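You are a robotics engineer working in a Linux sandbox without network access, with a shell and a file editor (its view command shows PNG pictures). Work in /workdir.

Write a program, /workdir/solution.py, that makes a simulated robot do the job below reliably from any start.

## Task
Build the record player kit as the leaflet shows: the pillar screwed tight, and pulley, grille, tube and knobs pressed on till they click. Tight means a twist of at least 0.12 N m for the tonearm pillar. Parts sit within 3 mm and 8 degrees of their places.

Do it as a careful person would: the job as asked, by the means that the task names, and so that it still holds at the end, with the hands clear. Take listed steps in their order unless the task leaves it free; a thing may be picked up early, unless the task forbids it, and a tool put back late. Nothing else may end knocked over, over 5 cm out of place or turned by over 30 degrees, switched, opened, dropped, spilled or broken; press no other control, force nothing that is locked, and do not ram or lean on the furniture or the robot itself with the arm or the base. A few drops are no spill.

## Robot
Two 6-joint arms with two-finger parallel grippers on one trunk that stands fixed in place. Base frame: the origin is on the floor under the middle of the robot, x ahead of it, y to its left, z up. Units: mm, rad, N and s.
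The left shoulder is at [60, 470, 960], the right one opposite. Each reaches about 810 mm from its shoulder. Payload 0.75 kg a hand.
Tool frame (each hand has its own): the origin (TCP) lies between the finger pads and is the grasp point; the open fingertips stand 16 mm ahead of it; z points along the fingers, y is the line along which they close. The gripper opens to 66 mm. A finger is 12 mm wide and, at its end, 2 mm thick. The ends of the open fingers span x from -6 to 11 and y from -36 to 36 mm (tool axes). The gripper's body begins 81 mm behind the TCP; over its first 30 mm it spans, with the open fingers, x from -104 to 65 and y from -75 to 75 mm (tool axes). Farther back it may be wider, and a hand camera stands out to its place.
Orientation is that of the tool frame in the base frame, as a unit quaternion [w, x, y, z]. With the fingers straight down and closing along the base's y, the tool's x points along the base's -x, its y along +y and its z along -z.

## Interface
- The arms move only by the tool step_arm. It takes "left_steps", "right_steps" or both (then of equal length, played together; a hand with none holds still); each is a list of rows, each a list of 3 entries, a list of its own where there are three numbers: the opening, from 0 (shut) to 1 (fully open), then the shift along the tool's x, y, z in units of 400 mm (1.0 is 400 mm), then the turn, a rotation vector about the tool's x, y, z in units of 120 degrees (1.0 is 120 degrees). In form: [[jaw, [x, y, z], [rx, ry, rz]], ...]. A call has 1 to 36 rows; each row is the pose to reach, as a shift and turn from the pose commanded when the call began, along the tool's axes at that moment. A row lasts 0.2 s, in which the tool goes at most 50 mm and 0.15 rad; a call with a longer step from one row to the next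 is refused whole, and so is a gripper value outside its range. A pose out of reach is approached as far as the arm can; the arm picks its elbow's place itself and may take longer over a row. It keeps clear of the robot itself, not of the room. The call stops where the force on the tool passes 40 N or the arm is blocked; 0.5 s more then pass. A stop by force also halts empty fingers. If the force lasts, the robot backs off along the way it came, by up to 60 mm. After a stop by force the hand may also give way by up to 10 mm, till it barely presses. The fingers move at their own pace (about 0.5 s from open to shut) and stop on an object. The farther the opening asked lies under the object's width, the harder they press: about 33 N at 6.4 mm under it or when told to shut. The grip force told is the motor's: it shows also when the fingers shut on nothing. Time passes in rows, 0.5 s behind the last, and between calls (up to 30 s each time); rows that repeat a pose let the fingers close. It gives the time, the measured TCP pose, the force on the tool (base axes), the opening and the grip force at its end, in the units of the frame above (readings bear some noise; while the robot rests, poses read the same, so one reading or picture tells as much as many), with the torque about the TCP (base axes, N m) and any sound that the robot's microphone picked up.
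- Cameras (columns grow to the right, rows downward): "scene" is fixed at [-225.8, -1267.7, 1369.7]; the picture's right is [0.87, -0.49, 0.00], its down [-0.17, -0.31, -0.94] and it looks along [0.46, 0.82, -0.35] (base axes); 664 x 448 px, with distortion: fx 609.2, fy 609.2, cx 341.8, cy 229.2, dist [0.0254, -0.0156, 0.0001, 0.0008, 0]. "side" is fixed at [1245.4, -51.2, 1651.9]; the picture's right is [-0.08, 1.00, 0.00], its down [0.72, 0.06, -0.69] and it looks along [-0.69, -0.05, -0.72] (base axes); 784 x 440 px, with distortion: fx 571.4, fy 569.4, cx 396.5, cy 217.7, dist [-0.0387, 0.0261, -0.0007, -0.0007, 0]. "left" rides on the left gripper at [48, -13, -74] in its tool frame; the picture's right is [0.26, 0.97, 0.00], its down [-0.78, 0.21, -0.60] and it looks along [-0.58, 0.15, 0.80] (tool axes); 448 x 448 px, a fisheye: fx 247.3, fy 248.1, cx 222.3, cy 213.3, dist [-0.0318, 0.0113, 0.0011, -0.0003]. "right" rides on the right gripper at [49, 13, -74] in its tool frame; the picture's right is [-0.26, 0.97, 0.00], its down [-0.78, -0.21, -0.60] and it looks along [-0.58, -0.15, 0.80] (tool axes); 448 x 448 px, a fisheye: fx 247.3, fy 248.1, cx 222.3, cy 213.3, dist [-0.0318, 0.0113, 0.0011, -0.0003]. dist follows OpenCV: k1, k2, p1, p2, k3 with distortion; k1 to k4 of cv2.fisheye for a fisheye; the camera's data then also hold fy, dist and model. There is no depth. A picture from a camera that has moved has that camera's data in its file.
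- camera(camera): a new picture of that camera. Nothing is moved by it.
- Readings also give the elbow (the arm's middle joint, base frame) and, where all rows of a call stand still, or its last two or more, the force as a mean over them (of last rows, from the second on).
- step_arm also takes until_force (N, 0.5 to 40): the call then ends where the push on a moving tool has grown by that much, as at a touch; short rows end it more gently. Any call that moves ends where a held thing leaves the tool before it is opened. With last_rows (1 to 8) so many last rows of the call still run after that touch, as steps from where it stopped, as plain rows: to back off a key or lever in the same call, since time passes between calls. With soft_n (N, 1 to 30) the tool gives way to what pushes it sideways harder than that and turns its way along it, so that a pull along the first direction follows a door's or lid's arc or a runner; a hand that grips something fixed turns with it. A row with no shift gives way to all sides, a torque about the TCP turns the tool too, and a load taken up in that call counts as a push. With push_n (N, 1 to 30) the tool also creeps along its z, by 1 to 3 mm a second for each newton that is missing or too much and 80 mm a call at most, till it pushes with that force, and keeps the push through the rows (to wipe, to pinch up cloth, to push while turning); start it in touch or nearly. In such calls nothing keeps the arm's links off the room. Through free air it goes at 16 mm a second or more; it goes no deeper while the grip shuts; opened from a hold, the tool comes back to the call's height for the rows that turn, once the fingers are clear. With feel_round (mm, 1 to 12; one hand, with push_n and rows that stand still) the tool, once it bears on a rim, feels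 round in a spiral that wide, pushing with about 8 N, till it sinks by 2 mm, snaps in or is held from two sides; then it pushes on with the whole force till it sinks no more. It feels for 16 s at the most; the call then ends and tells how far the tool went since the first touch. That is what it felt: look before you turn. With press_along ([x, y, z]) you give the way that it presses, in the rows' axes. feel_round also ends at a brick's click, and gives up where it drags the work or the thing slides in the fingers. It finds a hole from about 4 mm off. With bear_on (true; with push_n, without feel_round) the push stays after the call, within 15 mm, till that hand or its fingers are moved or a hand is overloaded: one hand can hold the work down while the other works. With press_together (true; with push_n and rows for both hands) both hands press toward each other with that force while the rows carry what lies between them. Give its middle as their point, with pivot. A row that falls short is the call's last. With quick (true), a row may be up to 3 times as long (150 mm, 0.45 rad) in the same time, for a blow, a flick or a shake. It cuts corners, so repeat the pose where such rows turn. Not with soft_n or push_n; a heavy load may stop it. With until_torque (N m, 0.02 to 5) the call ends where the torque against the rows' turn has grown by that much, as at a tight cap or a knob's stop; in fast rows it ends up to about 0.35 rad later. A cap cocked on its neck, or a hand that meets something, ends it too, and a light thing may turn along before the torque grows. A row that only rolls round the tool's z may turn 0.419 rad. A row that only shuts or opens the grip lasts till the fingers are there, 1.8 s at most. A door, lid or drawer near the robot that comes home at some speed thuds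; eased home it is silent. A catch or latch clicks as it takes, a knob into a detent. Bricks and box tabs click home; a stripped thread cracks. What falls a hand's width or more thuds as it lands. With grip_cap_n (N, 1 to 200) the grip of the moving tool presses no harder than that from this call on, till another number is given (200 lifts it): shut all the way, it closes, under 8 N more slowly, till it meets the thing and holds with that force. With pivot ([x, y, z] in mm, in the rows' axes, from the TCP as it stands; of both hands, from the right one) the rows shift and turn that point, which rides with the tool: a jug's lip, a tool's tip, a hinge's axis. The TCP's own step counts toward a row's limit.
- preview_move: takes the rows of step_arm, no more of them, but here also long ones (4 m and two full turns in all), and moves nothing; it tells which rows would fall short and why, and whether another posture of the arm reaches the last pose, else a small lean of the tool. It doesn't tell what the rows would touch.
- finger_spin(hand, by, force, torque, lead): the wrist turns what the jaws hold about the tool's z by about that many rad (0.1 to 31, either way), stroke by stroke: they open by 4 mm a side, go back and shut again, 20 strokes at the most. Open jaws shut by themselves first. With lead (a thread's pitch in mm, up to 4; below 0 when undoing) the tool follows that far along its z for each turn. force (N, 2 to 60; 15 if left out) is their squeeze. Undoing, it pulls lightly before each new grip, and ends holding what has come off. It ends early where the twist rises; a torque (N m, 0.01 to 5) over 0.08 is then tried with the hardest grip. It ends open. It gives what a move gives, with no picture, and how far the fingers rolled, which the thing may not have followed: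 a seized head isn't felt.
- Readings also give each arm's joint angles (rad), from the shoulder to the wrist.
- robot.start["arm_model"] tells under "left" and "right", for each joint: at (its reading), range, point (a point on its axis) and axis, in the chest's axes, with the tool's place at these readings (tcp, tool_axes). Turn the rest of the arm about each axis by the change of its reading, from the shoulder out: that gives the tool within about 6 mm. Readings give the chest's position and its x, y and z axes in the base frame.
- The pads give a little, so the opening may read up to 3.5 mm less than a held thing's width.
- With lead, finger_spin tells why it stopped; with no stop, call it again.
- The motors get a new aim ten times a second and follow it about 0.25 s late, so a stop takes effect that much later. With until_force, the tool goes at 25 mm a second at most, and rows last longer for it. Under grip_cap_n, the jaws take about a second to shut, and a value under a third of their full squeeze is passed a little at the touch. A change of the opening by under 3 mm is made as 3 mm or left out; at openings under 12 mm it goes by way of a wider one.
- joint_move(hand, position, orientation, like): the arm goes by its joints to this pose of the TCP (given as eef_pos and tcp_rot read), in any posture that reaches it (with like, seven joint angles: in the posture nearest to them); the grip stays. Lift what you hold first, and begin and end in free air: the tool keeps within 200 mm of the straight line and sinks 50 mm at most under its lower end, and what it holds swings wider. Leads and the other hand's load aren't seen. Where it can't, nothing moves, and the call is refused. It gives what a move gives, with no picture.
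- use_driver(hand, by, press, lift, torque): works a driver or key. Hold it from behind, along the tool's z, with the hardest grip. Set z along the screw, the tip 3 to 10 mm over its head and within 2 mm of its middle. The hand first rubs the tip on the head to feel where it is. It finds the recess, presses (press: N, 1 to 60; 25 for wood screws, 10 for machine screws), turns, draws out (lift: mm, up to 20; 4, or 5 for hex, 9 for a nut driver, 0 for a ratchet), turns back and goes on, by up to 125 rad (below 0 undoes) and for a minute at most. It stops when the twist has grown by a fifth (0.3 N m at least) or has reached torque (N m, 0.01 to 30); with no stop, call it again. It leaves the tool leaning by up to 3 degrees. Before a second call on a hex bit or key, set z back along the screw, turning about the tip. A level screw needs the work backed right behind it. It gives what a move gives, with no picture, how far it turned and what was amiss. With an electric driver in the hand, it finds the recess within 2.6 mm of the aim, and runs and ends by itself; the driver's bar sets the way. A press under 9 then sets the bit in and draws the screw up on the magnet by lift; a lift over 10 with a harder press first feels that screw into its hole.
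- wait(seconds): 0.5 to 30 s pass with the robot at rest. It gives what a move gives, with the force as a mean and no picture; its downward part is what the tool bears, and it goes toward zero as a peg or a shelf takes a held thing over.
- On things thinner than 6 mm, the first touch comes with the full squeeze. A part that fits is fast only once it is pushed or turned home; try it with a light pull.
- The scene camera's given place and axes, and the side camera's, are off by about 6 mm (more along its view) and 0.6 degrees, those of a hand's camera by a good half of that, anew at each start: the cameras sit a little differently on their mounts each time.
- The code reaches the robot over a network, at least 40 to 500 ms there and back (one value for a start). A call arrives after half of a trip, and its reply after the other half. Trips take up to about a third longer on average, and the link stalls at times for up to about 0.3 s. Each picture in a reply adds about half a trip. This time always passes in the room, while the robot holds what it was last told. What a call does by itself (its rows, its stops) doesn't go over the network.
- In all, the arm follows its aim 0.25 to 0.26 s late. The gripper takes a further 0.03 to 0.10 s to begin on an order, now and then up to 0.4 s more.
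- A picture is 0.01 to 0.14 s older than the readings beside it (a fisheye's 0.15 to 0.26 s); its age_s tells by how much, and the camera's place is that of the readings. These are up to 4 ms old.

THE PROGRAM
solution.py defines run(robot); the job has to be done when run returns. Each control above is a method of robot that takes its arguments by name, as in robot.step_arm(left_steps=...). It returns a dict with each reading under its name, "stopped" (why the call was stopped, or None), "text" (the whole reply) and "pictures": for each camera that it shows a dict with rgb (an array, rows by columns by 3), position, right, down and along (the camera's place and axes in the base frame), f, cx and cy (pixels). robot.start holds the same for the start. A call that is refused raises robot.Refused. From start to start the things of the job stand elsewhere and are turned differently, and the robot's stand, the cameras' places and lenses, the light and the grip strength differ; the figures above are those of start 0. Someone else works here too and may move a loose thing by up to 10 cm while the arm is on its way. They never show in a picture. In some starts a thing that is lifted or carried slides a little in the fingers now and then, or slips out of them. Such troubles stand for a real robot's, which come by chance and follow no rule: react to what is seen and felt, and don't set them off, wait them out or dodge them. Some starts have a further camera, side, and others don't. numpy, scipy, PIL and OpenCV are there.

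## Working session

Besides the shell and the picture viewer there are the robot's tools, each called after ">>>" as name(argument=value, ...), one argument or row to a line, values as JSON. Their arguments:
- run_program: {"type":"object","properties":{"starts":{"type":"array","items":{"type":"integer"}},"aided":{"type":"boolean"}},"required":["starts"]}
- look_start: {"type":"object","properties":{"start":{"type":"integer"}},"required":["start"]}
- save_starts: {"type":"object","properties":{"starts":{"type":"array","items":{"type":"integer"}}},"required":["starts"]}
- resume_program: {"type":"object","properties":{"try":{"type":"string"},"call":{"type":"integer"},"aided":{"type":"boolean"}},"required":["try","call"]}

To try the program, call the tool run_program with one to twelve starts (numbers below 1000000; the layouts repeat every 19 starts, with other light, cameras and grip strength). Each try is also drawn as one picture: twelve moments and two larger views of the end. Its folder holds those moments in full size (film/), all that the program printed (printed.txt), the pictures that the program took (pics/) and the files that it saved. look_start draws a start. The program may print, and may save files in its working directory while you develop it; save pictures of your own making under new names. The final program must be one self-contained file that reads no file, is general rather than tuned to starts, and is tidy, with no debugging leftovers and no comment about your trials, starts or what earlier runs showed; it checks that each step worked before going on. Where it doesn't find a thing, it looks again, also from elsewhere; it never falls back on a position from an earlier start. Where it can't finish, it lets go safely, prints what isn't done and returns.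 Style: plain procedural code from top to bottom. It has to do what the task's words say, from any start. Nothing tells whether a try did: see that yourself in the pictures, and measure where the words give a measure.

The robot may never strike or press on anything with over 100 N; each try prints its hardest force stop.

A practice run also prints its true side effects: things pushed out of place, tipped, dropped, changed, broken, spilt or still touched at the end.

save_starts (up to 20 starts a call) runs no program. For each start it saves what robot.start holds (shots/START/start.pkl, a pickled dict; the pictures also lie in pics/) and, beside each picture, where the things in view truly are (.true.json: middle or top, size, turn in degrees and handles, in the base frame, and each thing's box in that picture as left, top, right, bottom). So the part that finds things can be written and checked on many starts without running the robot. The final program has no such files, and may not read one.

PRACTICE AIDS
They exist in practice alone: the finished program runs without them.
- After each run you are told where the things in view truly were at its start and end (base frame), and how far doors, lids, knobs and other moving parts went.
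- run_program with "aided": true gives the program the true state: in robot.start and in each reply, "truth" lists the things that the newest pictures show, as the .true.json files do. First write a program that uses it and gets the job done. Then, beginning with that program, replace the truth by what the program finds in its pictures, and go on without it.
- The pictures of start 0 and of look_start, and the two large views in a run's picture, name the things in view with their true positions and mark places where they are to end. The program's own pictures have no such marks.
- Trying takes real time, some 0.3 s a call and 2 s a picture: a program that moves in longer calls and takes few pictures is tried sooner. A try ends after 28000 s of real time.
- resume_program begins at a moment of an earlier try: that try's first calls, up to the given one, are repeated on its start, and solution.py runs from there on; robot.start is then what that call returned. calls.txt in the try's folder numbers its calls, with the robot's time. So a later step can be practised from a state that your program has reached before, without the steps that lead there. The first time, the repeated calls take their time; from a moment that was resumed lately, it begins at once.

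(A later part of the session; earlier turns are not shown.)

```bash
cd /workdir && cat src/20_shapes.py src/25_kit.py
```

```text
# ---------------------------------------------------------------- shapes

SKY, GREY, METAL, DARK, CREAM, RED, ORANGE, BRASS, YELLOW, BLUE, GLASS = range(11)
LOOKS = np.array([    # by finish: hue and its spread (degrees), least and most saturation, least and most brightness
    [208, 15, 0.05, 0.3, 0.58, 2.0],
    [0, 0, -0.03, 0.03, 0.2, 0.65],
    [225, 20, -0.04, 0.12, 0.22, 2.0],
    [230, 30, -0.03, 0.15, 0.0, 0.35],
    [42, 12, 0.03, 0.25, 0.52, 2.0],
    [3, 8, 0.33, 1.0, 0.22, 2.0],
    [25, 6, 0.4, 1.0, 0.3, 2.0],
    [44, 9, 0.45, 1.0, 0.2, 2.0],
    [54, 10, 0.3, 1.0, 0.45, 2.0],
    [221, 8, 0.38, 1.0, 0.22, 2.0]], np.float32)
SOLID = np.dtype([("frame", float, (4, 4)), ("half", float, 3), ("corner", float), ("finish", int)])
EDGE = np.dtype([("point", float, 3), ("along", float, 3), ("out", float, 3), ("face", float, 3),
                 ("other face", float, 3), ("sharp", bool), ("finish", int), ("bevel", float)])
SKIN = np.dtype([("point", float, 3), ("out", float, 3), ("finish", int)])
HERE, NO_SOLIDS = np.eye(4), np.zeros(0, SOLID)


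def spaced(low, high, step):
    count = int(np.ceil((high - low) / step - 1e-6))
    return low + (high - low) * (np.arange(count) + 0.5) / max(count, 1)


def level(angle):
    return np.stack([np.cos(angle), np.sin(angle), 0 * angle], -1)


def records(kind, frame, points, *fields):
    """A table of edge or skin samples, with its points and directions taken out of their frame."""
    table = np.zeros(len(points), kind)
    table["point"] = transform(frame, points)
    for name, field in zip(kind.names[1:], fields):
        table[name] = field @ frame[:3, :3].T if kind[name].shape else field
    return table


def outline(half_x, half_y, corner, step):
    """Points and outward normals round a rectangle with rounded corners."""
    core = np.array([half_x - corner, half_y - corner, 0])
    normals = [level(spaced(0, 2 * np.pi, min(step / corner, 0.7)))] if corner else []
    points = [np.sign(normal) * core + corner * normal for normal in normals]
    for normal in np.round(level(np.arange(4) * np.pi / 2)):
        along = np.abs(np.cross(UP, normal))
        points.append(normal * (core + corner) + np.outer(spaced(-core @ along, core @ along, step), along))
        normals.append(np.tile(normal, (len(points[-1]), 1)))
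    return np.vstack(points), np.vstack(normals)


def block(finish, half_x, half_y, low, high, frame=HERE, corner=0.0, bevel=0.8):
    """A solid with samples of its edges and of its skin."""
    step = max(2.5, (half_x + half_y) / 40)
    core = np.array([half_x - corner, half_y - corner, 0])
    solid = np.array([(frame @ shift(0, 0, (low + high) / 2), (half_x, half_y, (high - low) / 2), corner, finish)], SOLID)
    rim, out = outline(half_x, half_y, corner, step)
    edges, skin = [], []
    for z, cap in ((low, -UP), (high, UP)):
        edges.append(records(EDGE, frame, rim + z * UP, np.cross(UP, out), out + cap, out, cap, True, finish, bevel))
        skin += [records(SKIN, frame, rim[::skip] * share + z * UP, cap, finish) for skip, share in ((2, 0.85), (3, 0.6))]
    facet = np.pi / (32 if corner else 4)
    angles = spaced(0, 2 * np.pi, 2 * facet)
    for z in spaced(low, high, step):
        points = np.sign(level(angles)) * core + corner * level(angles) + z * UP
        edges.append(records(EDGE, frame, points, UP, level(angles), level(angles - facet), level(angles + facet),
                             not corner, finish, 0 if corner else bevel))
    skin += [records(SKIN, frame, rim[::2] + z * UP, out[::2], finish) for z in spaced(low, high, 2 * step)]
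    shown = slice(0 if finish == GLASS else None)
    return {"solids": solid, "edges": np.concatenate(edges)[shown], "skin": np.concatenate(skin)[shown],
            "hull": np.vstack([table["point"][::2] for table in edges[:2] + skin[4:]])}


def rod(finish, radius, low, high, frame=HERE, bevel=0.8):
    return block(finish, radius, radius, low, high, frame, radius, bevel)


def mark(finish, half_x, half_y, corner, frame, side=1):
    """The border of a patch on a face, or with side -1 of a hole in it."""
    rim, out = outline(half_x, half_y, corner, max(2.5, (half_x + half_y) / 40))
    return {"edges": records(EDGE, frame, rim, np.cross(UP, out), side * out, UP, -UP, True, finish)}


def bore(finish, radius, x, y, z, frame=HERE):
    return mark(finish, radius, radius, radius, frame @ shift(x, y, z), -1)


def patch(finish, half_x, half_y, corner, frame):
    return {**mark(finish, half_x, half_y, corner, frame), "skin": block(finish, half_x, half_y, 0, 0, frame)["skin"]}


def plain(piece):
    """The piece as an obstacle only."""
    return {"solids": piece["solids"], "hull": piece["hull"]}


def gaps(solids, points):
    """The signed distance from each solid to each point."""
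    return gaps_within(solids, transform(inverse(solids["frame"]), points))


def gaps_within(solids, local):
    beyond = np.abs(local) - solids["half"][:, None]
    corner = solids["corner"][:, None]
    x, y, z = beyond[..., 0] + corner, beyond[..., 1] + corner, beyond[..., 2]
    flat = np.hypot(np.maximum(x, 0), np.maximum(y, 0)) + np.minimum(np.maximum(x, y), 0) - corner
    return np.hypot(np.maximum(flat, 0), np.maximum(z, 0)) + np.minimum(np.maximum(flat, z), 0)


def join(*pieces):
    """One shape from pieces, without the samples that lie on or in another piece."""
    shape = {key: np.concatenate([piece[key] for piece in pieces if key in piece]) for key in ("solids", "hull")}
    for key in ("edges", "skin"):
        table = np.concatenate([piece[key] for piece in pieces if key in piece])
        shape[key] = table[(gaps(opaque(shape["solids"]), table["point"]) < 0.05).sum(0) < 2]
    return shape


def opaque(solids):
    return solids[solids["finish"] != GLASS]


def placed(solids, pose):
    solids = solids.copy()
    solids["frame"] = pose @ solids["frame"]
    return solids


# ---------------------------------------------------------------- the kit

TABLE, TRAY_HEIGHT, PLINTH_HEIGHT = 740.0, 6.0, 40.0
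FLIP, ALONG_Y, ACROSS = turn("x", np.pi), turn("x", -np.pi / 2), turn("z", np.pi / 2)
HOLES = {"motor": (13.4, -105, -36), "bush": (9.4, -55, 0), "pillar": (4.3, 55, 62),
         "speaker": (13.5, 112, 72), "tube": (7.4, 112, 5)}    # radius and place in the plinth's top
POST, REST_SLOT, KNOB_SHAFTS = shift(-92, -17.3, 0), shift(55, -28, 0), (shift(117, -40, 0), shift(117, -84, 0))
LEAFLET_PAGE = turn("y", -1.045) @ shift(153, 0, 0)


def tray(rings, *others):
    """A tray with its holders. A ring is given by its place, radius and height."""
    return join(block(GREY, 150, 125, -TRAY_HEIGHT, 0, corner=12), *others,
                *[rod(GREY, radius, 0, height, shift(x, y, 0)) for x, y, radius, height in rings],
                *[bore(GREY, radius - 4, x, y, height) for x, y, radius, height in rings])


def ring(finish, radius, inner, height, bevel):
    return join(rod(finish, radius, 0, height, bevel=bevel), bore(finish, inner, 0, 0, height), bore(finish, inner, 0, 0, 0, FLIP))


SHAPES = {
    "plinth": join(
        plain(block(SKY, 150, 110, 8 - PLINTH_HEIGHT, 0, corner=16)), patch(SKY, 149, 109, 15.5, HERE),
        mark(SKY, 7.4, 5.4, 0, REST_SLOT, -1), *[bore(SKY, *hole, 0) for hole in HOLES.values()],
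        plain(rod(METAL, 6, 0, 12, POST)), plain(rod(METAL, 2.5, 12, 24, POST)),
        *[plain(rod(METAL, radius, 0, top, shaft)) for shaft in KNOB_SHAFTS for radius, top in ((6.6, 3), (3, 14))]),
    "left tray": tray([(-110, 85, 13, 19), (-110, 0, 8.7, 21), (-110, -85, 17, 21)], plain(rod(GREY, 20, 0, 14, shift(50, 0, 0)))),
    "right tray": tray([(114, 30, 8.2, 13), (114, -30, 11, 11), (114, -93, 17.4, 15)],
                       *[block(GREY, 11, 2, 0, 16, shift(39, y, 0)) for y in (-39, -21)],
                       *[plain(block(GREY, 8, 2, 0, 13, shift(39, y, 0))) for y in (21, 39)],
                       *[plain(block(GREY, 5, 2.5, 0, 18, shift(-41, y, 0))) for y in (87, 103)],
                       plain(rod(GREY, 10, 0, 10, shift(52, 95, 0)))),
    "leaflet": join(plain(block(METAL, 153, 210, -80, 0, LEAFLET_PAGE)), patch(METAL, 153, 210, 0, LEAFLET_PAGE)),
    "robot": join(block(DARK, 170, 600, 750, 835)),
    "motor": join(rod(BLUE, 15, 0, 9, bevel=1), rod(METAL, 11.9, -19.6, 0), rod(METAL, 1.8, 9, 21.4)),
    "bush": join(ring(BRASS, 14, 4.7, 9, 0.6), rod(BRASS, 7.9, -18, 0), bore(BRASS, 4.7, 0, 0, 18, FLIP)),
    "idler": ring(RED, 15, 3.2, 11, 1),
    "pulley": ring(BRASS, 7, 2.6, 14, 1),
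    "hub": join(rod(CREAM, 25, 0, 16, bevel=0.5), rod(METAL, 3.4, -20, 0), rod(METAL, 3.4, 16, 38), rod(METAL, 2, 38, 40)),
    "platter": join(rod(DARK, 84.5, 0, 10), bore(DARK, 15.6, 36, 0, 10), bore(DARK, 15.6, -36, 0, 10), bore(DARK, 4.8, 0, 0, 10)),
    "adapter": ring(YELLOW, 19, 4.1, 11, 1.6),
    "rest": join(block(DARK, 9, 7, 0, 47), block(DARK, 6, 4, -14, 0),
                 *[block(DARK, 2.2, 7, 47, 56, shift(x, 0, 0)) for x in (-6.8, 6.8)]),
    "pillar": join(rod(METAL, 11.5, 0, 43, bevel=1), rod(METAL, 2.5, -11.5, 0), rod(METAL, 2, 43, 58)),
    "tonearm": join(
        rod(DARK, 11, -8, 8), bore(DARK, 3.5, 0, 0, 8), rod(METAL, 3.8, -121, -11, ALONG_Y),
        rod(DARK, 7, 15, 18, ALONG_Y), rod(METAL, 3.7, 11, 44, ALONG_Y),
        block(DARK, 10.6, 14.5, -3, 3, shift(0, -135.5, 0), 3), mark(DARK, 6.5, 9.3, 0, shift(0, -136, 3), -1)),
    "counterweight": ring(DARK, 12, 4.5, 18, 1.5),
    "cartridge": join(block(RED, 9, 12, 0, 12, bevel=1.1), block(RED, 5.5, 8.5, -12, 0)),
    "tube": join(rod(DARK, 11, 0, 12), rod(DARK, 5.9, -10, 0), rod(METAL, 6.5, 12, 38), rod(GLASS, 10, 12, 55)),
    "speaker": join(rod(DARK, 21, 0, 9, bevel=1.2), rod(METAL, 12, -14, 0)),
    "grille": join(rod(CREAM, 25, 0, 14, bevel=0.5), bore(CREAM, 22, 0, 0, 0, FLIP)),
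    "knob": join(rod(ORANGE, 11, 0, 16), bore(ORANGE, 4, 0, 0, 0, FLIP)),
}


def part(parent, seat, depth, grips, stable=(0,), rests=None, click=False, reversible=False):
    """A part slides down its own z by depth into its seat on its parent. A grip is a frame whose y the
    fingers close along, and a width. The part may be put down at its stable tilts. One that isn't round has
    rests, the tilts and spins that it may be found in. These angles are degrees."""
    grips = [(shift(0, 0, frame) if np.isscalar(frame) else frame, width) for frame, width in grips]
    return {"parent": parent, "seat": seat, "depth": depth, "grips": grips, "stable": stable, "click": click,
            "reversible": reversible, "round": rests is None,
            "rests": rests or [(tilt, 0) for tilt in (0, 22, 46, 68, 88, 110, 134, 180)[:5 if reversible else 8]]}


def in_hole(name):
    return shift(*HOLES[name][1:], 0)


KIT = {    # in the order of the leaflet
    "motor": part("plinth", in_hole("motor"), 20, [(4.5, 30), (-9, 24)], (0, 81)),
    "bush": part("plinth", in_hole("bush"), 18, [(4.5, 28), (-9, 16)], (0, 71)),
    "idler": part("plinth", POST @ shift(0, 0, 12), 12, [(5.5, 30)], reversible=True),
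    "pulley": part("motor", shift(0, 0, 10), 11.5, [(7, 14)], click=True, reversible=True),
    "hub": part("bush", shift(0, 0, 9), 20, [(8, 50), (28, 7), (-11, 7)], (44,)),
    "platter": part("hub", shift(0, 0, 16), 24, [(shift(0, 0, 5) @ ACROSS, 43)], rests=[(0, 0)]),
    "adapter": part("platter", shift(0, 0, 10), 14, [(5.5, 38)], reversible=True),
    "rest": part("plinth", REST_SLOT, 14, [(34, 14), (shift(0, 0, 40) @ ACROSS, 18)], (), [(0, 0), (90, 0), (90, 90)]),
    "pillar": part("plinth", in_hole("pillar"), 11.5, [(33, 23), (22, 23)], (90,)),
    "tonearm": part("pillar", shift(0, 0, 51), 15, [(ACROSS, 22), (shift(0, -35, 0) @ ACROSS, 8)], (), [(0, 0)]),
    "counterweight": part("tonearm", ALONG_Y @ shift(0, 0, 18), 26, [(9, 24)], (90,), reversible=True),
    "cartridge": part("tonearm", shift(0, -136, 3), 12, [(shift(0, 0, 6) @ ACROSS, 18), (6, 24)], (0, 74),
                      [(0, 0), (78, 0), (78, 90), (180, 0)]),
    "tube": part("plinth", in_hole("tube"), 10, [(7, 22), (28, 20)], (90,), click=True),
    "speaker": part("plinth", in_hole("speaker"), 14, [(4.5, 42), (-7, 24)], (0, 57)),
    "grille": part("speaker", shift(0, 0, 1), 8, [(7, 50)], (0, 90), click=True),
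    "knob 1": part("plinth", KNOB_SHAFTS[0] @ shift(0, 0, 3), 11, [(8, 22)], (0, 90), click=True),
    "knob 2": part("plinth", KNOB_SHAFTS[1] @ shift(0, 0, 3), 11, [(8, 22)], (0, 90), click=True),
}
SEARCH_ORDER = ("platter", "adapter", "idler", "motor", "bush", "knob 1", "knob 2", "cartridge", "hub", "grille",
                "tonearm", "rest", "pulley", "speaker", "tube", "counterweight", "pillar")    # the most distinct first


# ---------------------------------------------------------------- the gripper

FINGER = np.array([    # sections of a finger: z, least and most x, inner and outer y from the pad
    [15.9, -1.7, 8.5, 0.0, 2.5],
    [0.0, -6.3, 11.5, 0.0, 9.5],
    [-38.0, -20.0, 19.0, 4.0, 28.0],
    [-53.0, -26.0, 27.0, 6.0, 33.0],
    [-75.0, -25.0, 25.0, 0.0, 40.0]])


def finger_sections(heights, width):
    """The corners of both fingers at these tool heights: finger, height, corner, xyz."""
    low, high, inner, outer = (np.interp(-heights, -FINGER[:, 0], column) for column in FINGER.T[1:])
    corners = np.array([(x, y + width / 2, heights) for x, y in ((low, inner), (high, inner), (high, outer), (low, outer))])
    return corners.transpose(2, 0, 1) * np.array([[1, 1, 1], [1, -1, 1]])[:, None, None]


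def hand_points(width):
    """Points all over the hand, the denser the nearer they are to the fingertips."""
    corners = finger_sections(np.array([15.9, 11, 5, -2, -10, -19, -29, -40, -53, -65]), width)
    rail = itertools.product((-25, 25), range(-75, 76, 25), (-75, -102))
    housing = [(x, y, z) for x, z in ((-60, -98), (-100, -98), (-117, -122), (66, -72), (66, -95)) for y in (-25, 0, 25)]
    wrist = itertools.product((-35, 35), (-35, 35), (-150, -230))
    return np.vstack([corners.reshape(-1, 3), (corners + np.roll(corners, 1, 2)).reshape(-1, 3) / 2, [*rail, *housing, *wrist]])


def fingertip_shape():
    """The outline that the tips of the open fingers show to their own camera."""
    lines = np.array([[(-1.7, 33, 15.9), (-8, 34.5, -5), (-1, 0, 0)], [(-1.7, 33, 15.9), (8, 33, 15.9), (0, 0, 1)],
                      [(8.4, 35, 15.9), (12.3, 45, -5), (0, 1, 0)]])
    edges = [records(EDGE, HERE, np.linspace(start, end, 10)[1:-1], unit(end - start), out, -UP, UP, True, DARK)
             for start, end, out in np.vstack([lines, lines * [1, -1, 1]])]
    return {"solids": NO_SOLIDS, "edges": np.concatenate(edges)}
```

```bash
cd /workdir && cat src/30_vision.py src/40_calibration.py
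```

```text
# ---------------------------------------------------------------- pictures

TABLE_COLOUR = np.array([0.502, 0.57, 0.545], np.float32)
FIELD = np.stack(np.meshgrid(np.arange(200, 800, 4.0), np.arange(-600, 680, 4.0), [TABLE + 14], indexing="ij"), -1)[:, :, 0]


def lens(view, local):
    """The pixels of points that are given in the camera's frame."""
    radial = length(local[..., :2]) + 1e-9
    angle = np.arctan2(radial, local[..., 2])
    scale = angle * np.polyval(view["bend"], angle ** 2) / radial
    return (local[..., :2] * scale[..., None] * view["focal"] + view["centre"]).astype(np.float32)


def project(view, points, pose=HERE):
    return lens(view, transform(inverse(view["pose"]) @ pose, points))


def sample(image, pixels, mode=cv2.INTER_LINEAR):
    if not pixels.size:
        return np.zeros(pixels.shape[:-1] + image.shape[2:], image.dtype)
    values = cv2.remap(image, pixels.reshape(len(pixels), -1, 2).astype(np.float32), None, mode)
    return values.reshape(pixels.shape[:-1] + image.shape[2:])


def make_view(arm, picture):
    """A hand camera's picture with its pose, the pixels that the hand leaves free, and colours balanced on the table."""
    tool = make_pose((camera_pose(picture) @ inverse(arm["given_mount"]))[:3, :3], arm["read"][:3, 3])
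    view = {"hand": arm["hand"], "joints": solve_joints(inverse(arm["shoulder"]) @ tool), "width": arm["width"],
            "focal": np.array([picture["f"], picture["fy"]]), "centre": np.array([picture["cx"], picture["cy"]]),
            "bend": np.r_[picture["dist"][::-1], 1.0]}
    place_view(arm, view)
    rgb = picture["rgb"].astype(np.float32)
    pixels = project(view, FIELD[::3, ::3])
    gains = TABLE_COLOUR / (sample(cv2.blur(rgb, (5, 5)), pixels)[sample(view["free"], pixels) > 0] + 1)
    if "tint" not in arm:
        greenness = (gains[:, 0] + gains[:, 2]) / gains[:, 1]
        arm["tint"] = np.median((gains / gains[:, 1:2])[greenness > np.median(greenness)], 0)
    table = np.abs(gains / gains[:, 1:2] - arm["tint"]).max(1) < 0.04
    if table.sum() > 50:
        arm["gain"] = np.percentile(gains[table, 1], 40)
    view["rgb"] = rgb * np.float32(arm["tint"] * arm["gain"])
    return view


def place_view(arm, view):
    """Give a view the pose and the finger mask that follow from its arm's calibration."""
    view["tool"] = tool_at(arm, view["joints"])
    view["pose"] = view["tool"] @ arm["mount"]
    free = np.zeros((448, 448), np.uint8)
    cv2.circle(free, tuple(int(v) for v in view["centre"]), 247, 1, -1)
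    free[385:] = 0
    for finger in project(view, finger_sections(np.linspace(15.5, -75, 13), view["width"]), view["tool"]):
        for ends in zip(finger, finger[1:]):
            cv2.fillConvexPoly(free, cv2.convexHull(np.vstack(ends).round().astype(np.int32)), 0)
    view["free"] = cv2.erode(free, np.ones((5, 5)), borderValue=0)


def likeness(colours, finish, glare=0.5):
    """How well colours suit a finish, from 0 to 1. Any finish may shine white, which counts as much as glare says."""
    if not colours.size:
        return np.zeros(colours.shape[:-1])
    hsv = cv2.cvtColor(np.maximum(colours, 0).reshape(1, -1, 3), cv2.COLOR_RGB2HSV).reshape(colours.shape)
    hue, saturation, value = np.moveaxis(hsv, -1, 0)
    own_hue, spread, pale, vivid, dim, bright = np.moveaxis(LOOKS[finish], -1, 0)
    toward, aside = saturation * np.cos(np.radians(hue - own_hue)), saturation * np.sin(np.radians(hue - own_hue))
    misses = ((np.abs(aside) - 0.025) / (0.03 + np.radians(spread) * np.abs(toward)) - 0.5,
              np.maximum((pale - toward) / (0.04 + 0.4 * np.abs(pale)), (toward - vivid) / (0.04 + 0.4 * vivid)),
              np.maximum(dim - value, value - bright) / 0.1)
    white = np.clip((np.minimum(colours[..., 0], colours[..., 1]) - 0.56) / 0.06, 0, 1)
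    return np.maximum(np.prod([np.clip(1 - miss, 0, 1) for miss in misses], 0), glare * white)


def hidden(solids, eye, points):
    """Which points lie behind one of the solids."""
    frames = inverse(solids["frame"])
    start = transform(frames, points + 1.5 * unit(eye - points))
    ray = transform(frames, np.atleast_2d(eye)) - start + 1e-9
    half = solids["half"][:, None] - 0.25
    enter = np.maximum(((-np.sign(ray) * half - start) / ray).max(-1), 0)
    leave = np.minimum(((np.sign(ray) * half - start) / ray).min(-1), 1)
    nearest = np.clip(-dot(start[..., :2], ray[..., :2]) / dot(ray[..., :2], ray[..., :2]), enter, leave)
    return ((enter < leave) & (gaps_within(solids, start + nearest[..., None] * ray) < -0.2)).any(0)


def facing(table, eye):
    """Which samples of a shape face the eye (one or an array of eyes), and which lie on its silhouette."""
    sight = eye[..., None, :] - table["point"]
    if table.dtype == SKIN:
        front = dot(unit(sight), table["out"]) > 0.3
        return front, front
    one, other = dot(sight, table["face"]) > 0, dot(sight, table["other face"]) > 0
    return (one != other) | (one & other & table["sharp"]), one != other


def in_sight(view, shape, kind, pose, blockers):
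    """The edge or skin samples that a view shows, whether they lie on the silhouette, and their pixels."""
    eye = transform(inverse(pose), view["pose"][:3, 3])
    front, contour = facing(shape[kind], eye)
    table, contour = shape[kind][front], contour[front]
    pixels = project(view, table["point"], pose)
    seen = sample(view["free"], pixels, cv2.INTER_NEAREST) > 0
    solids = opaque(np.concatenate([shape["solids"], placed(blockers, inverse(pose))]))
    seen[seen] = ~hidden(solids, eye, table["point"][seen])
    return table[seen], contour[seen], pixels[seen], eye


# ---------------------------------------------------------------- fitting shapes to pictures

def edge_clues(view, shape, pose, blockers, reach):
    """For each edge sample in sight: how a twist of the shape moves it across itself (pixels), its worth,
    and the offsets and strengths of the picture's edges within reach of it."""
    edges, contour, pixels, eye = in_sight(view, shape, "edges", pose, blockers)
    across = unit(np.cross(edges["point"] - eye, edges["along"]))
    across *= np.sign(dot(across, edges["out"]))[:, None]
    along = unit(project(view, edges["point"] + 0.3 * edges["along"], pose) - pixels)
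    normal = along[:, ::-1] * [1, -1]
    gain = dot(project(view, edges["point"] + 0.3 * across, pose) - pixels, normal) / 0.3
    normal *= np.sign(gain)[:, None]
    steps = np.arange(-reach - 2.5, reach + 2.6, 0.5)
    lines = pixels[:, None] + steps[:, None] * normal[:, None]
    one, other = (sample(view["rgb"], lines + side * along[:, None], cv2.INTER_CUBIC) for side in (-0.75, 0.75))
    colours = (one + other) / 2
    light = np.where((edges["finish"] == METAL)[:, None, None], colours, colours ** 2)
    slope = length(light[:, 5:-3] - light[:, 3:-5] + light[:, 6:-2] - light[:, 2:-6])
    contrast = np.maximum(length(colours[:, 7:-1] - colours[:, 1:-7]) - length(one - other)[:, 4:-4], 0)
    contrast /= 0.05 + 0.15 * colours[:, 4:-4].max(-1)
    like = likeness(colours, edges["finish"][:, None])
    inside = like[:, :-8]
    suits = np.where(contour[:, None], 0.2 + 0.35 * inside + 0.45 * np.clip(inside - like[:, 8:], 0, 1), 0.6)
    free = sample(view["free"], lines, cv2.INTER_NEAREST)[:, 4:-4]
    before, peak, after = slope[:, :-2], slope[:, 1:-1], slope[:, 2:]
    strength = (peak >= before) * (peak > after) * (suits * free * contrast ** 2 / (1 + contrast ** 2))[:, 1:-1]
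    offsets = steps[5:-5] + 0.25 * np.clip((after - before) / np.maximum(2 * peak - before - after, 1e-6), -1, 1)
    jut = dot(across, edges["out"])
    offsets += (np.abs(gain) * edges["bevel"] * np.where(contour, jut - 1, 0.3 * jut))[:, None]
    moves = np.c_[np.cross(edges["point"], across), across] * np.abs(gain)[:, None]
    return moves, np.where(contour, 1.0, 0.4), offsets, strength


def stiffness(turns, shifts):
    """The information in a pose that is known to so many rad and mm."""
    return np.diag(np.r_[np.ones(3) * turns, np.ones(3) * shifts] ** -2.0)


def refine(views, shape, pose, trust, blockers=NO_SOLIDS, reaches=(5, 3, 2, 1.5)):
    """Draw a shape onto the edges in the views. Gives its pose and the information that they hold on it."""
    start, information = pose, np.zeros((6, 6))
    for reach in reaches:
        moves, worth, offsets, strength = map(np.concatenate, zip(*[edge_clues(view, shape, pose, blockers, reach) for view in views]))
        rows, twist, strayed = np.arange(len(moves)), np.zeros(6), to_twist(inverse(start) @ pose)
        for spread in reach * np.array([0.7, 0.6, 0.5, 0.4, 0.35]):
            pull = strength / (1 + ((offsets - (moves @ twist)[:, None]) / spread) ** 2) ** 1.5
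            best = pull.argmax(1)
            weighted = moves.T * (worth * pull[rows, best] / spread ** 2)
            information = weighted @ moves
            twist = np.linalg.solve(information + trust, weighted @ offsets[rows, best] - trust @ strayed)
        pose = pose @ from_twist(twist)
    return pose, information


def agreement(views, shape, pose, blockers=NO_SOLIDS):
    """How well the views bear out a shape at a pose by its edges and colours, from 0 to 1."""
    found, sought, alike, tried = 0.0, 5.0, 0.0, 1.0
    for view in views:
        _, worth, offsets, strength = edge_clues(view, shape, pose, blockers, 2)
        found += worth @ (strength * np.exp(-0.5 * offsets ** 2)).max(1)
        sought += worth.sum()
        skin, _, pixels, _ = in_sight(view, shape, "skin", pose, blockers)
        alike += likeness(sample(view["rgb"], pixels), skin["finish"]).sum()
        tried += len(skin)
    return found / sought * alike / tried


def floor_maps(view, centre, count, grain, finishes):
    """A view laid onto a level grid: its edges in eight directions and its likeness to some finishes.
    Each map is zero where the view tells nothing."""
    steps = np.arange(-2 * count, 2 * count + 1) * grain / 2
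    pixels = project(view, centre + np.stack(np.broadcast_arrays(steps[:, None], steps, 0), -1))
    colours = cv2.GaussianBlur(sample(view["rgb"], pixels), (3, 3), 0.6)
    by_x, by_y = np.gradient(colours, axis=(0, 1))
    cosine, sine = dot(by_x, by_x) - dot(by_y, by_y), 2 * dot(by_x, by_y)
    size = np.hypot(cosine, sine) + 0.04 ** 2
    maps = [cv2.dilate(np.maximum(cosine * c + sine * s, 0) ** 2 / size ** 2, np.ones((3, 3)))[::2, ::2] - 0.25
            for c, s, _ in level(np.arange(8) * np.pi / 4).tolist()]
    maps += [likeness(colours[::2, ::2], finish) - 0.6 for finish in finishes]
    return np.array(maps, np.float32) * sample(view["free"], pixels[::2, ::2], cv2.INTER_NEAREST)


def search(views, shape, poses, span, grain, count):
    """Slide a shape in each of these poses over the views, up to span sideways. Gives the best few poses."""
    centre = transform(poses, shape["hull"].mean(0)).mean(0)
    slide = int(span / grain)
    extent = slide + int(1.6 * length(shape["hull"] - shape["hull"].mean(0)).max() / grain) + 4
    finishes = np.unique(shape["skin"]["finish"])
    scores = np.zeros((len(poses), 2 * slide + 1, 2 * slide + 1))
    for view in views:
        maps = floor_maps(view, centre, extent, grain, finishes)
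        windows = np.lib.stride_tricks.sliding_window_view(maps, scores.shape[1:], (1, 2))
        eye = view["pose"][:3, 3]
        eyes = transform(inverse(poses), eye)
        for table in (shape["edges"], shape["skin"]):
            which, index = np.nonzero(facing(table, eyes)[1])
            seen = ~hidden(opaque(shape["solids"]), eyes[which], table["point"][index])
            which, shown = which[seen], table[index[seen]]
            rays = dot(poses[which, :3, :3], shown["point"][:, None]) + poses[which, :3, 3] - eye
            spots = (eye - centre + rays * (centre[2] - eye[2]) / rays[:, 2:])[:, :2]
            cells = np.clip(np.round(spots / grain).astype(int) + extent - slide, 0, 2 * (extent - slide))
            if table.dtype == EDGE:
                across = np.cross(rays, dot(poses[which, :3, :3], shown["along"][:, None]))
                layers = np.round(heading(across) * 8 / np.pi).astype(int) % 8
            else:
                layers = 8 + np.searchsorted(finishes, shown["finish"])
            for rows in np.split(np.arange(len(which)), np.flatnonzero(np.diff(which)) + 1):
                scores[which[rows[:1]]] += windows[layers[rows], cells[rows, 0], cells[rows, 1]].sum(0) / (len(rows) + 1)
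    scores = scores.reshape(len(poses), -1)
    x, y = np.array(np.divmod(scores.argmax(1), 2 * slide + 1)) - slide
    best = []
    for pose in (shift(x * grain, y * grain, 0) @ poses)[np.argsort(-scores.max(1))]:
        if len(best) < count and all(np.sum(pose[:3, :3] * other[:3, :3]) < 2.75 for other in best):
            best.append(pose)
    return best


# ---------------------------------------------------------------- calibration

ARM_DOUBT = np.r_[0.02, 0.02, 0.03, 0.05, 0.05, 0.05, 0.006, 0.006, 4, 4, 6, 0.006, 0.006, 0.006, 4, 4, 4]


def set_errors(arm, errors):
    """Take on joint offsets and errors in the poses of the arm's base and of its camera."""
    arm["errors"], arm["offsets"] = errors, errors[:6]
    arm["base"] = arm["shoulder"] @ from_twist(np.insert(errors[6:11], 2, 0.0))
    arm["mount"] = arm["given_mount"] @ from_twist(errors[11:])


def sight_plinth(view, guesses):
    """Note in a view where its camera sees the plinth. Tells whether it does so clearly."""
    shape = SHAPES["plinth"]
    fits = [refine([view], shape, guess, stiffness(0.05, 20), reaches=(12, 8, 5, 3, 2, 1.5)) for guess in guesses]
    scores = [agreement([view], shape, pose) for pose, _ in fits]
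    pose, information = fits[np.argmax(scores)]
    doubt = np.linalg.inv(information + stiffness(1, 1000)) + np.linalg.inv(stiffness(0.002, 0.4))
    view["plinth"], view["plinth weight"] = inverse(view["pose"]) @ pose, np.linalg.cholesky(np.linalg.inv(doubt)).T
    view["score"] = max(scores)
    return max(scores) > 0.35 and np.trace(doubt[3:, 3:]) < 4.0


def plinth_misses(cell, views, unknowns):
    """How far the plinth in each view, and each hand's fingertips, lie from where these unknowns put them."""
    for hand, errors in zip(HANDS, np.split(unknowns[3:], 2)):
        set_errors(cell[hand], errors)
    cell["poses"]["plinth"] = shift(*unknowns[:2], TABLE + PLINTH_HEIGHT) @ turn("z", unknowns[2])
    base, offsets, mount = (np.array([cell[view["hand"]][key] for view in views]) for key in ("base", "offsets", "mount"))
    joints, seen, weight = (np.array([view[key] for view in views]) for key in ("joints", "plinth", "plinth weight"))
    miss = inverse(base @ arm_frames(joints + offsets)[-1] @ mount @ seen) @ cell["poses"]["plinth"]
    tips = [np.r_[0, 0, 0, (cell[hand]["mount"] @ cell[hand]["fingertips"])[:3, 3] / 0.25]
            for hand in HANDS if "fingertips" in cell[hand]]
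    return np.vstack([dot(weight, to_twist(miss)[:, None]), *tips])


def solve_calibration(cell, views):
    """Find the errors of both arms, and the plinth's place, that bring these sightings of it together."""
    plinth = cell["poses"]["plinth"]
    unknowns = np.r_[plinth[:2, 3], heading(plinth[:3, 0]), cell["left"]["errors"], cell["right"]["errors"]]
    doubt = np.r_[1000, 1000, 10, ARM_DOUBT, ARM_DOUBT]
    for tolerance in (1e3, 30, 4, 2, 2):
        misses = plinth_misses(cell, views, unknowns)
        slopes = np.stack([plinth_misses(cell, views, unknowns + nudge) - misses for nudge in np.diag(doubt) * 1e-6], -1) * 1e6
        weights = 1 / (1 + np.mean(misses ** 2, 1) / tolerance ** 2)
        unknowns = unknowns - doubt * np.linalg.solve(
            np.einsum("v,vij,vik->jk", weights, slopes, slopes) + np.eye(len(doubt)),
            np.einsum("v,vij,vi->j", weights, slopes, misses) + unknowns / doubt)
    plinth_misses(cell, views, unknowns)
    for view in cell["views"]:
        place_view(cell[view["hand"]], view)
```

```bash
cd /workdir && cat src/45_finding.py src/50_moving.py src/90_run.py; cat build.sh ed.py dev/hooks.py dev/tail_survey.py dev/dv.py
```

```text
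# ---------------------------------------------------------------- finding things

SURE = 0.5                                # a score at which a search needs to go no further
LIKELY = 0.15                             # a score below which a part counts as not seen
PERCH = {"platter": 14, "tonearm": 8}     # how high these parts lie on their holders


def shape_of(name):
    return SHAPES[name.rstrip(" 12")]


def obstacles(cell, without=()):
    """The solids of all things whose poses are known."""
    return np.concatenate([NO_SOLIDS] + [placed(shape_of(name)["solids"], pose)
                                         for name, pose in cell["poses"].items() if name not in without])


def near(solids, place, distance):
    return solids[gaps(solids, place[None])[:, 0] < distance]


def middle(name, pose):
    hull = shape_of(name)["hull"]
    return transform(pose, (hull.min(0) + hull.max(0)) / 2)


def radius_of(name):
    return length(shape_of(name)["hull"] - middle(name, HERE)).max()


def set_down(name, poses, place, floor):
    """These poses of a part, shifted so that it lies on a floor at a place."""
    lowest = transform(poses, shape_of(name)["hull"])[..., 2].min(-1)
    return make_pose(None, np.c_[(place - middle(name, poses))[:, :2], floor - lowest]) @ poses


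def flipped(name, pose):
    """The pose of a part that is turned end for end about the middle of its body."""
    body = shape_of(name)["solids"]["frame"][0]
    return pose @ body @ FLIP @ inverse(body)


def floor_at(cell, place):
    """The height of the table, tray or plinth at a place."""
    return max([TABLE] + [pose[2, 3] for name, pose in cell["poses"].items() if name in ("left tray", "right tray", "plinth")
                          and np.all(np.abs(transform(inverse(pose), place))[:2] < SHAPES[name]["solids"]["half"][0, :2])])


def best_views(views, place, radius, count):
    """The views that show a place best, from different sides."""
    ring = place + radius * level(np.arange(8) * np.pi / 4)
    sights = np.array([view["pose"][:3, 3] for view in views]) - place
    worth = np.array([sample(view["free"], project(view, np.vstack([ring, place]))).mean() ** 3 for view in views])
    worth *= np.minimum(unit(sights)[:, 2], 0.8) ** 2 / length(sights)
    chosen = []
    while len(chosen) < count and worth.max() > 0.0004:
        chosen.append(worth.argmax())
        worth *= np.minimum(length(unit(sights) - unit(sights[chosen[-1]])) / 0.5, 1)
    return [views[index] for index in chosen]


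def resting_poses(name, place, floor):
    """The ways in which a part may lie at a place."""
    step = min(0.3, 7 / radius_of(name))
    poses = []
    for tilt, spin in np.radians(KIT[name]["rests"]):
        share = max(np.sin(tilt), 0.01) if KIT[name]["round"] else 1.0
        poses.append(turn("z", spaced(0, 2 * np.pi, step / share)) @ turn("y", tilt) @ turn("z", spin))
    return set_down(name, np.concatenate(poses), place, floor)


def likely_places(cell, name, views, count):
    """Where the views show the part's main finish and some edges, off the things that are known."""
    finish = shape_of(name)["solids"]["finish"][0]
    alike, busy, total = np.zeros((3,) + FIELD.shape[:2], np.float32)
    for view in views:
        pixels, sight = project(view, FIELD), view["pose"][:3, 3] - FIELD
        weight = sample(view["free"], pixels) * (150 * sight[..., 2] / dot(sight, sight)) ** 3
        contrast = cv2.morphologyEx(view["rgb"], cv2.MORPH_GRADIENT, np.ones((5, 5)))
        alike += weight * likeness(sample(view["rgb"], pixels), finish, 0.1)
        busy += weight * np.clip(sample(contrast, pixels).max(-1) / 0.15 - 0.4, 0, 1)
        total += weight
    heat = np.prod([cv2.GaussianBlur(layer / (total + 0.02), (0, 0), 1.8) for layer in (alike, busy)], 0)
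    others, places = obstacles(cell, (name, "left tray", "right tray")), []
    while len(places) < count and heat.max() > 0.02:
        place = FIELD.reshape(-1, 3)[heat.argmax()]
        taken = len(near(others, place, 2)) > 0
        heat[length(FIELD - place) < (10 if taken else 26)] = 0
        places += [] if taken else [place]
    return places


def judge(cell, name, views, pose):
    """How well the views bear out a part at a pose where it must neither float nor run into other things."""
    shape = shape_of(name)
    others, own = near(obstacles(cell, (name,)), middle(name, pose), 150), placed(shape["solids"], pose)
    hull = transform(pose, shape["hull"])
    sunk = max(TABLE - hull[:, 2].min(), -gaps(others, np.vstack([hull, own["frame"][:, :3, 3]])).min(initial=0),
               -gaps(own, others["frame"][others["finish"] != GREY, :3, 3]).min(initial=0))
    floating = hull[:, 2].min() - floor_at(cell, middle(name, pose)) - PERCH.get(name, 0)
    return agreement(views, shape, pose, others) * np.clip(1.75 - sunk / 4, 0, 1) * np.clip(2 - floating / 14, 0, 1)


def find_at(cell, name, views, place):
    """The best pose of a part near a place, with its score."""
    shape, radius = shape_of(name), radius_of(name)
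    views = best_views(views, place, radius, 4)
    if not views:
        return 0.0, None
    others = near(obstacles(cell, (name,)), place, radius + 80)
    resting = resting_poses(name, place, floor_at(cell, place) + PERCH.get(name, 1))
    guesses = search(views[:3], shape, resting, *((20, 2) if radius < 30 else (30, 2) if radius < 50 else (90, 3)), 4)
    poses = [refine(views, shape, guess, stiffness(0.3, 8), others, (6, 4, 3, 2, 1.5))[0] for guess in guesses]
    best = max(poses, key=lambda pose: judge(cell, name, views, pose))
    poses = [best, flipped(name, best)] if KIT[name]["round"] else [best]
    return max(((judge(cell, name, views, pose), pose) for pose in poses), key=lambda found: found[0])


def find(cell, name, views):
    """The best pose of a part anywhere in the views, with its score."""
    best = 0.0, None
    for place in likely_places(cell, name, views, 10):
        best = max(best, find_at(cell, name, views, place), key=lambda found: found[0])
        if best[0] > SURE:
            break
    return best


def find_furniture(cell, name, views, place):
    """The pose of a tray or of the leaflet, which stands level somewhere round a place."""
    shape = SHAPES[name]
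    poses = shift(*place) @ turn("z", np.arange(-0.4, 0.41, 0.04))
    guess = search(best_views(views, place, 120, 6), shape, poses, 120, 6, 1)[0]
    return refine(views, shape, guess, stiffness([1e-4, 1e-4, 0.1], [10, 10, 0.01]), obstacles(cell, (name,)), (8, 5, 3, 2))[0]


def find_everything(cell, views):
    poses = cell["poses"]
    for name, side in (("left tray", 1), ("right tray", -1)):
        poses[name] = find_furniture(cell, name, views, np.array([550, poses["plinth"][1, 3] + 310 * side, TABLE + TRAY_HEIGHT]))
    between = (poses["left tray"] + poses["right tray"])[:3, 3] / 2
    poses["leaflet"] = find_furniture(cell, "leaflet", views, between + [178, 0, -TRAY_HEIGHT])
    for name in SEARCH_ORDER:
        score, pose = find(cell, name, views)
        if score > LIKELY:
            poses[name] = pose


# ---------------------------------------------------------------- moving and looking

OVERHEAD = TABLE + 105    # no loose thing stands as high as this


def clearance(solids, tools, points, enough):
    """How near the points of each tool pose come to the solids, up to a distance that is enough."""
    cloud = transform(tools, points).reshape(-1, 3)
    least = np.full(len(cloud), float(enough))
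    extents = dot(np.abs(solids["frame"][:, :3, :3]), solids["half"][:, None]) + enough
    lows, highs = solids["frame"][:, :3, 3] - extents, solids["frame"][:, :3, 3] + extents
    x, y, z = cloud.T.copy()
    for index in np.flatnonzero(np.all((lows < cloud.max(0, initial=-1e9)) & (highs > cloud.min(0, initial=1e9)), 1)):
        low, high = lows[index], highs[index]
        close = np.flatnonzero((z < high[2]) & (x > low[0]) & (x < high[0]) & (y > low[1]) & (y < high[1]))
        least[close] = np.minimum(least[close], gaps(solids[index:index + 1], cloud[close])[0])
    return least.reshape(len(tools), len(points)).min(1)


def carried_points(arm):
    """Points of the hand and of the part in it."""
    held = [transform(arm["held pose"], shape_of(arm["held"])["hull"])] if arm["held"] else []
    return np.vstack([hand_points(max(arm["jaw"], arm["width"])), *held])


def travel(cell, hand, joints):
    """Go through free air to these joints, in an arch that is high enough, with the other arm out of the way."""
    arm = cell[hand]
    for other in HANDS:
        if other != hand and not cell[other]["parked"]:
            park(cell, other)
    share = np.linspace(0, 1, 41)[:, None]
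    rise = np.clip(np.sin(np.pi * share) * 1.4, 0, 1)
    onward = (1 - np.cos(np.pi * np.clip(1.3 * share - 0.15, 0, 1))) / 2
    points, solids = carried_points(arm), obstacles(cell)
    for lift in (0, 0.05, 0.1, 0.16, 0.24, 0.35):
        path = arm["joints"] + onward * (joints - arm["joints"]) + rise * lift * np.array([0, -1, 0, 0, 0.6, 0])
        tools = tool_at(arm, path)
        room = np.minimum(clearance(solids, tools, points, 30), transform(tools, points)[..., 2].min(1) - TABLE - 30)
        if np.all(room >= np.minimum(np.where(share[:, 0] < 0.5, room[0], room[-1]) - 2 + 25 * rise[:, 0] ** 2, 25)):
            break
    arm["parked"] = False
    follow(cell, hand, paced(path, 30 if arm["held"] else 45), afresh=True)
    if arm["astray"]:
        jump(cell, hand, joints)


def park(cell, hand):
    travel(cell, hand, park_joints(cell[hand]))
    cell[hand]["parked"] = True


def hold_still(cell, hand, rows, **options):
    play(cell, hand, [cell[hand]["aim"]] * rows, **options)


def look(cell, hand):
    """A new view from a hand's camera, taken once the arm is at rest."""
    arm = cell[hand]
    for _ in range(4):
        before = arm["read"]
        hold_still(cell, hand, 1)
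        if length(arm["read"][:3, 3] - before[:3, 3]) < 1:
            break
    view = make_view(arm, cell["robot"].camera(camera=hand)["pictures"][hand])
    cell["views"] = cell["views"][-60:] + [view]
    return view


def viewpoints(cell, hand, places, distances):
    """Joints from which the camera may look at some places, the lines of sight, and which of these are free."""
    arm, count = cell[hand], 2500
    draw = cell["dice"].uniform
    tools = tool_pose(np.zeros(3), draw(-np.pi, np.pi, count), draw(0, 0.85, count), draw(-np.pi, np.pi, count))
    target = arm["mount"][:3, 3] + draw(*distances, (count, 1)) * [-0.25, 0, 0.97]
    tools[:, :3, 3] = cell["dice"].choice(places, count) - dot(tools[:, :3, :3], target[:, None])
    joints, points = joints_for(arm, tools), hand_points(JAW_OPEN)
    good = within_limits(joints) & (joints[:, 2] > 0.5) & (transform(tools, points)[..., 2].min(1) > OVERHEAD)
    good[good] = clearance(obstacles(cell), tools[good], points, 30) > 25
    cameras = tools[good] @ arm["mount"]
    pixels = lens(arm["open view"], transform(inverse(cameras), places))
    return joints[good], cameras[:, None, :3, 3] - places, sample(cv2.erode(arm["open view"]["free"], np.ones((41, 41)), borderValue=0), pixels)


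def visit(cell, hand, stations):
    """Look from each of these sets of joints, the nearest first, with the fingers open."""
    arm, stations = cell[hand], list(stations)
    arm["jaw"] = JAW_OPEN
    while stations:
        travel(cell, hand, stations.pop(np.argmin([length((joints - arm["joints"]) * [2, 2, 1, 1, 1, 1]) for joints in stations])))
        yield look(cell, hand)


def look_over(cell, hand, places, count):
    """Views that together show these places closely, from above and from several sides."""
    joints, sights, free = viewpoints(cell, hand, places, (170, 300))
    sides = np.maximum(unit(sights) @ unit(level(np.arange(4) * np.pi / 2) + 2 * UP).T, 0) ** 8
    worth = sides * (free * (200 / length(sights)) ** 2)[..., None]
    chosen = []
    for _ in range(min(count, len(joints))):
        chosen.append(np.sqrt(worth + worth[chosen].sum(0)).sum((1, 2)).argmax())
    return list(visit(cell, hand, joints[chosen]))


def plinth_guesses(cell, view):
    """Where a view may show the plinth, if its arm's calibration or the plinth's place is in doubt."""
    if "plinth" not in cell["poses"]:
        return search([view], SHAPES["plinth"], shift(510, 40, TABLE + PLINTH_HEIGHT) @ turn("z", spaced(0, 2 * np.pi, 0.08)), 200, 8, 3)
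    plinth = cell["poses"]["plinth"]
    return [plinth] + search([view], SHAPES["plinth"], plinth @ turn("z", np.arange(-0.45, 0.46, 0.045)), 110, 6, 1)


def calibrate(cell, hand, sightings):
    """Find the plinth, look at it in very different postures, and solve for the arm's errors."""
    arm = cell[hand]
    side = np.sign(arm["shoulder"][1, 3])
    for x, y, spin in ((480, 110, 0.0), (430, 50, 0.6), (510, 200, -0.6), (380, 160, 0.0)):
        view = arm["open view"] = next(visit(cell, hand, [joints_for(arm, tool_pose([x, y * side, 1040], -0.7 * side, 0.35, spin))]))
        if sight_plinth(view, plinth_guesses(cell, view)):
            break
    else:
        return False
    cell["poses"].setdefault("plinth", view["pose"] @ view["plinth"])
    sightings.append(view)
    solve_calibration(cell, sightings)
    joints = viewpoints(cell, hand, transform(cell["poses"]["plinth"], 40 * level(np.arange(6.0))), (200, 320))[0]
    joints, chosen = joints[np.abs(joints[:, 5]) < 2], [arm["joints"]]
    for _ in range(6):
        chosen.append(joints[length((joints[:, None] - np.array(chosen)) * [2, 1, 1, 1, 2, 0.6]).min(1).argmax()])
    for view in visit(cell, hand, chosen[1:]):
        if sight_plinth(view, plinth_guesses(cell, view)):
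            sightings.append(view)
            solve_calibration(cell, sightings)
    steady = np.median([view["rgb"] for view in cell["views"] if view["hand"] == hand], 0)
    fingers = dict(view, rgb=steady, pose=HERE, free=np.ones_like(view["free"]))
    arm["fingertips"] = refine([fingers], fingertip_shape(), inverse(arm["mount"]), stiffness(0.004, 3), reaches=(10, 6, 3, 2, 1.5))[0]
    solve_calibration(cell, sightings)
    return True


def reachable_field(cell, hand):
    """Places all over the part of the table that a hand can work on."""
    places = FIELD[30::8, ::8].reshape(-1, 3)
    return places[(length(places - cell[hand]["shoulder"][:3, 3]) < 790) & (gaps(obstacles(cell, ("left tray", "right tray", *KIT)), places).min(0) > 0)]


def survey(cell):
    """Calibrate both arms, look over the table, and find everything on it. Tells whether the plinth was found."""
    sightings = []
    for hand in HANDS:
        if not calibrate(cell, hand, sightings):
            return False
        sightings += [view for view in look_over(cell, hand, reachable_field(cell, hand), 12)
                      if sight_plinth(view, [cell["poses"]["plinth"]])]
        solve_calibration(cell, sightings)
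    find_everything(cell, cell["views"])
    return True


# ---------------------------------------------------------------- the job

def new_cell(robot):
    """All that the program knows, with both arms sent to their parking places."""
    cell = {"robot": robot, "poses": {"robot": HERE}, "fitted": {}, "views": [], "dice": np.random.default_rng(0),
            **{hand: new_arm(robot, hand) for hand in HANDS}}
    note_readings(cell, robot.start)
    for hand in HANDS:
        jump(cell, hand, park_joints(cell[hand]))
    return cell
#!/bin/bash
# usage: build.sh [dev tail files]
cd /workdir; cat src/*.py "$@" > solution.py; cat src/*.py > dev/sol.py; python3 -m py_compile solution.py
def rep(f,a,b,n=1):
    f='/workdir/src/'+f if not f.startswith('/') else f
    import glob;f=glob.glob(f+'*')[0]
    s=open(f).read();assert s.count(a)>=1,('missing',a[:60]);assert n==0 or s.count(a)==n,('many',s.count(a),a[:60]);open(f,'w').write(s.replace(a,b))
def fn(name,new):
    """replace top-level def by name in any src file"""
    import glob,re
    for f in sorted(glob.glob('/workdir/src/*.py')):
        s=open(f).read();m=re.search(r'^def '+name+r'\(.*?(?=\n\n\n|\Z)',s,re.S|re.M)
        if m:
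            t=s[:m.start()]+new.strip('\n')+s[m.end():] if new.strip() else s[:m.start()-3]+s[m.end():]
            open(f,'w').write(t.rstrip('\n')+'\n');return
    raise KeyError(name)
import pickle,numpy as np,time
def pack(cell,views=True):
    c={k:v for k,v in cell.items() if k not in('robot',)};c['reply']={}
    def pv(v):
        m=float(v['rgb'].max());return dict(v,rgb=(v['rgb']*(255/m)+.5).astype(np.uint8),scale=m/255)
    c['views']=[pv(v) for v in cell['views']] if views else []
    for h in('left','right'):
        c[h]=dict(c[h])
        if 'open view' in c[h]: c[h]['open view']={k:v for k,v in c[h]['open view'].items() if k!='rgb'}
    return c
def unpack_view(v): v['rgb']=v['rgb'].astype(np.float32)*np.float32(v['scale']);return v
def load(f):
    c=pickle.load(open(f,'rb'));[unpack_view(v) for v in c['views']];return c


def find_everything(cell, views): pass
def run(robot):
    import sys,pickle;sys.path.insert(0,'/workdir/dev');import hooks
    cell=new_cell(robot);truth={}
    for c in ('scene','side'):
        try: truth.update({(t['name'], t['centre'][0]): t for t in robot.camera(camera=c)['truth']})
        except Exception as e: pass
    cam=robot.camera
    def camera(camera):
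        r=cam(camera=camera);truth.update({(t['name'], t['centre'][0]): t for t in r['truth']});return r
    robot.camera=camera
    ok=survey(cell);cell['truth']=list(truth.values());print(ok,cell['reply']['clock'])
    pickle.dump(hooks.pack(cell),open('cell.pkl','wb'))
import sys,pickle,time,glob
sys.path.insert(0,'/workdir/dev')
from sol import *
import sol
from cam import grid
np.set_printoptions(precision=2,suppress=True,linewidth=200)
def bgr(v): return np.clip(v['rgb'][...,::-1]*300,0,255).astype(np.uint8)
def draw(v,items,scale=1.5,mask=True):
    im=bgr(v)
    if mask: im[cv2.morphologyEx(v['free'],cv2.MORPH_GRADIENT,np.ones((2,2)))>0]=(255,0,255)
    im=cv2.resize(im,None,fx=scale,fy=scale,interpolation=cv2.INTER_CUBIC)
    for shape,pose in items:
        e,c,px,_=in_sight(v,shape,'edges',pose,NO_SOLIDS)
        for p,k in zip((px+.5)*scale-.5,c): cv2.circle(im,(int(p[0]*8),int(p[1]*8)),6,(0,0,255) if k else (0,200,0),-1,cv2.LINE_AA,3)
    return im
def crop(v,shape,pose,n=240,text='',half=None,dots=True):
    H=transform(pose,shape['hull']);P=(H.max(0)+H.min(0))/2;half=half or length(H-P).max()+6
    eye=v['pose'][:3,3];z=unit(P-eye);x=unit(np.cross(v['pose'][:3,1],z));y=np.cross(z,x)
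    b,a=(np.mgrid[0:n,0:n]-(n-1)/2)*2*half/n
    m=project(v,P+a[...,None]*x+b[...,None]*y);im=cv2.remap(bgr(v),m,None,cv2.INTER_CUBIC)
    if dots:
        e,c,px,_=in_sight(v,shape,'edges',pose,NO_SOLIDS);q=transform(pose,e['point'])-eye
        uv=np.c_[q@x,q@y]/(q@z)[:,None]*length(P-eye)*n/2/half+(n-1)/2
        for p,k in zip(uv,c): cv2.circle(im,(int(p[0]*8),int(p[1]*8)),7,(255,0,255) if k else (0,200,0),-1,cv2.LINE_AA,3)
    cv2.putText(im,text,(2,11),0,.4,(0,0,0),3);cv2.putText(im,text,(2,11),0,.4,(255,255,255),1)
    return im
```

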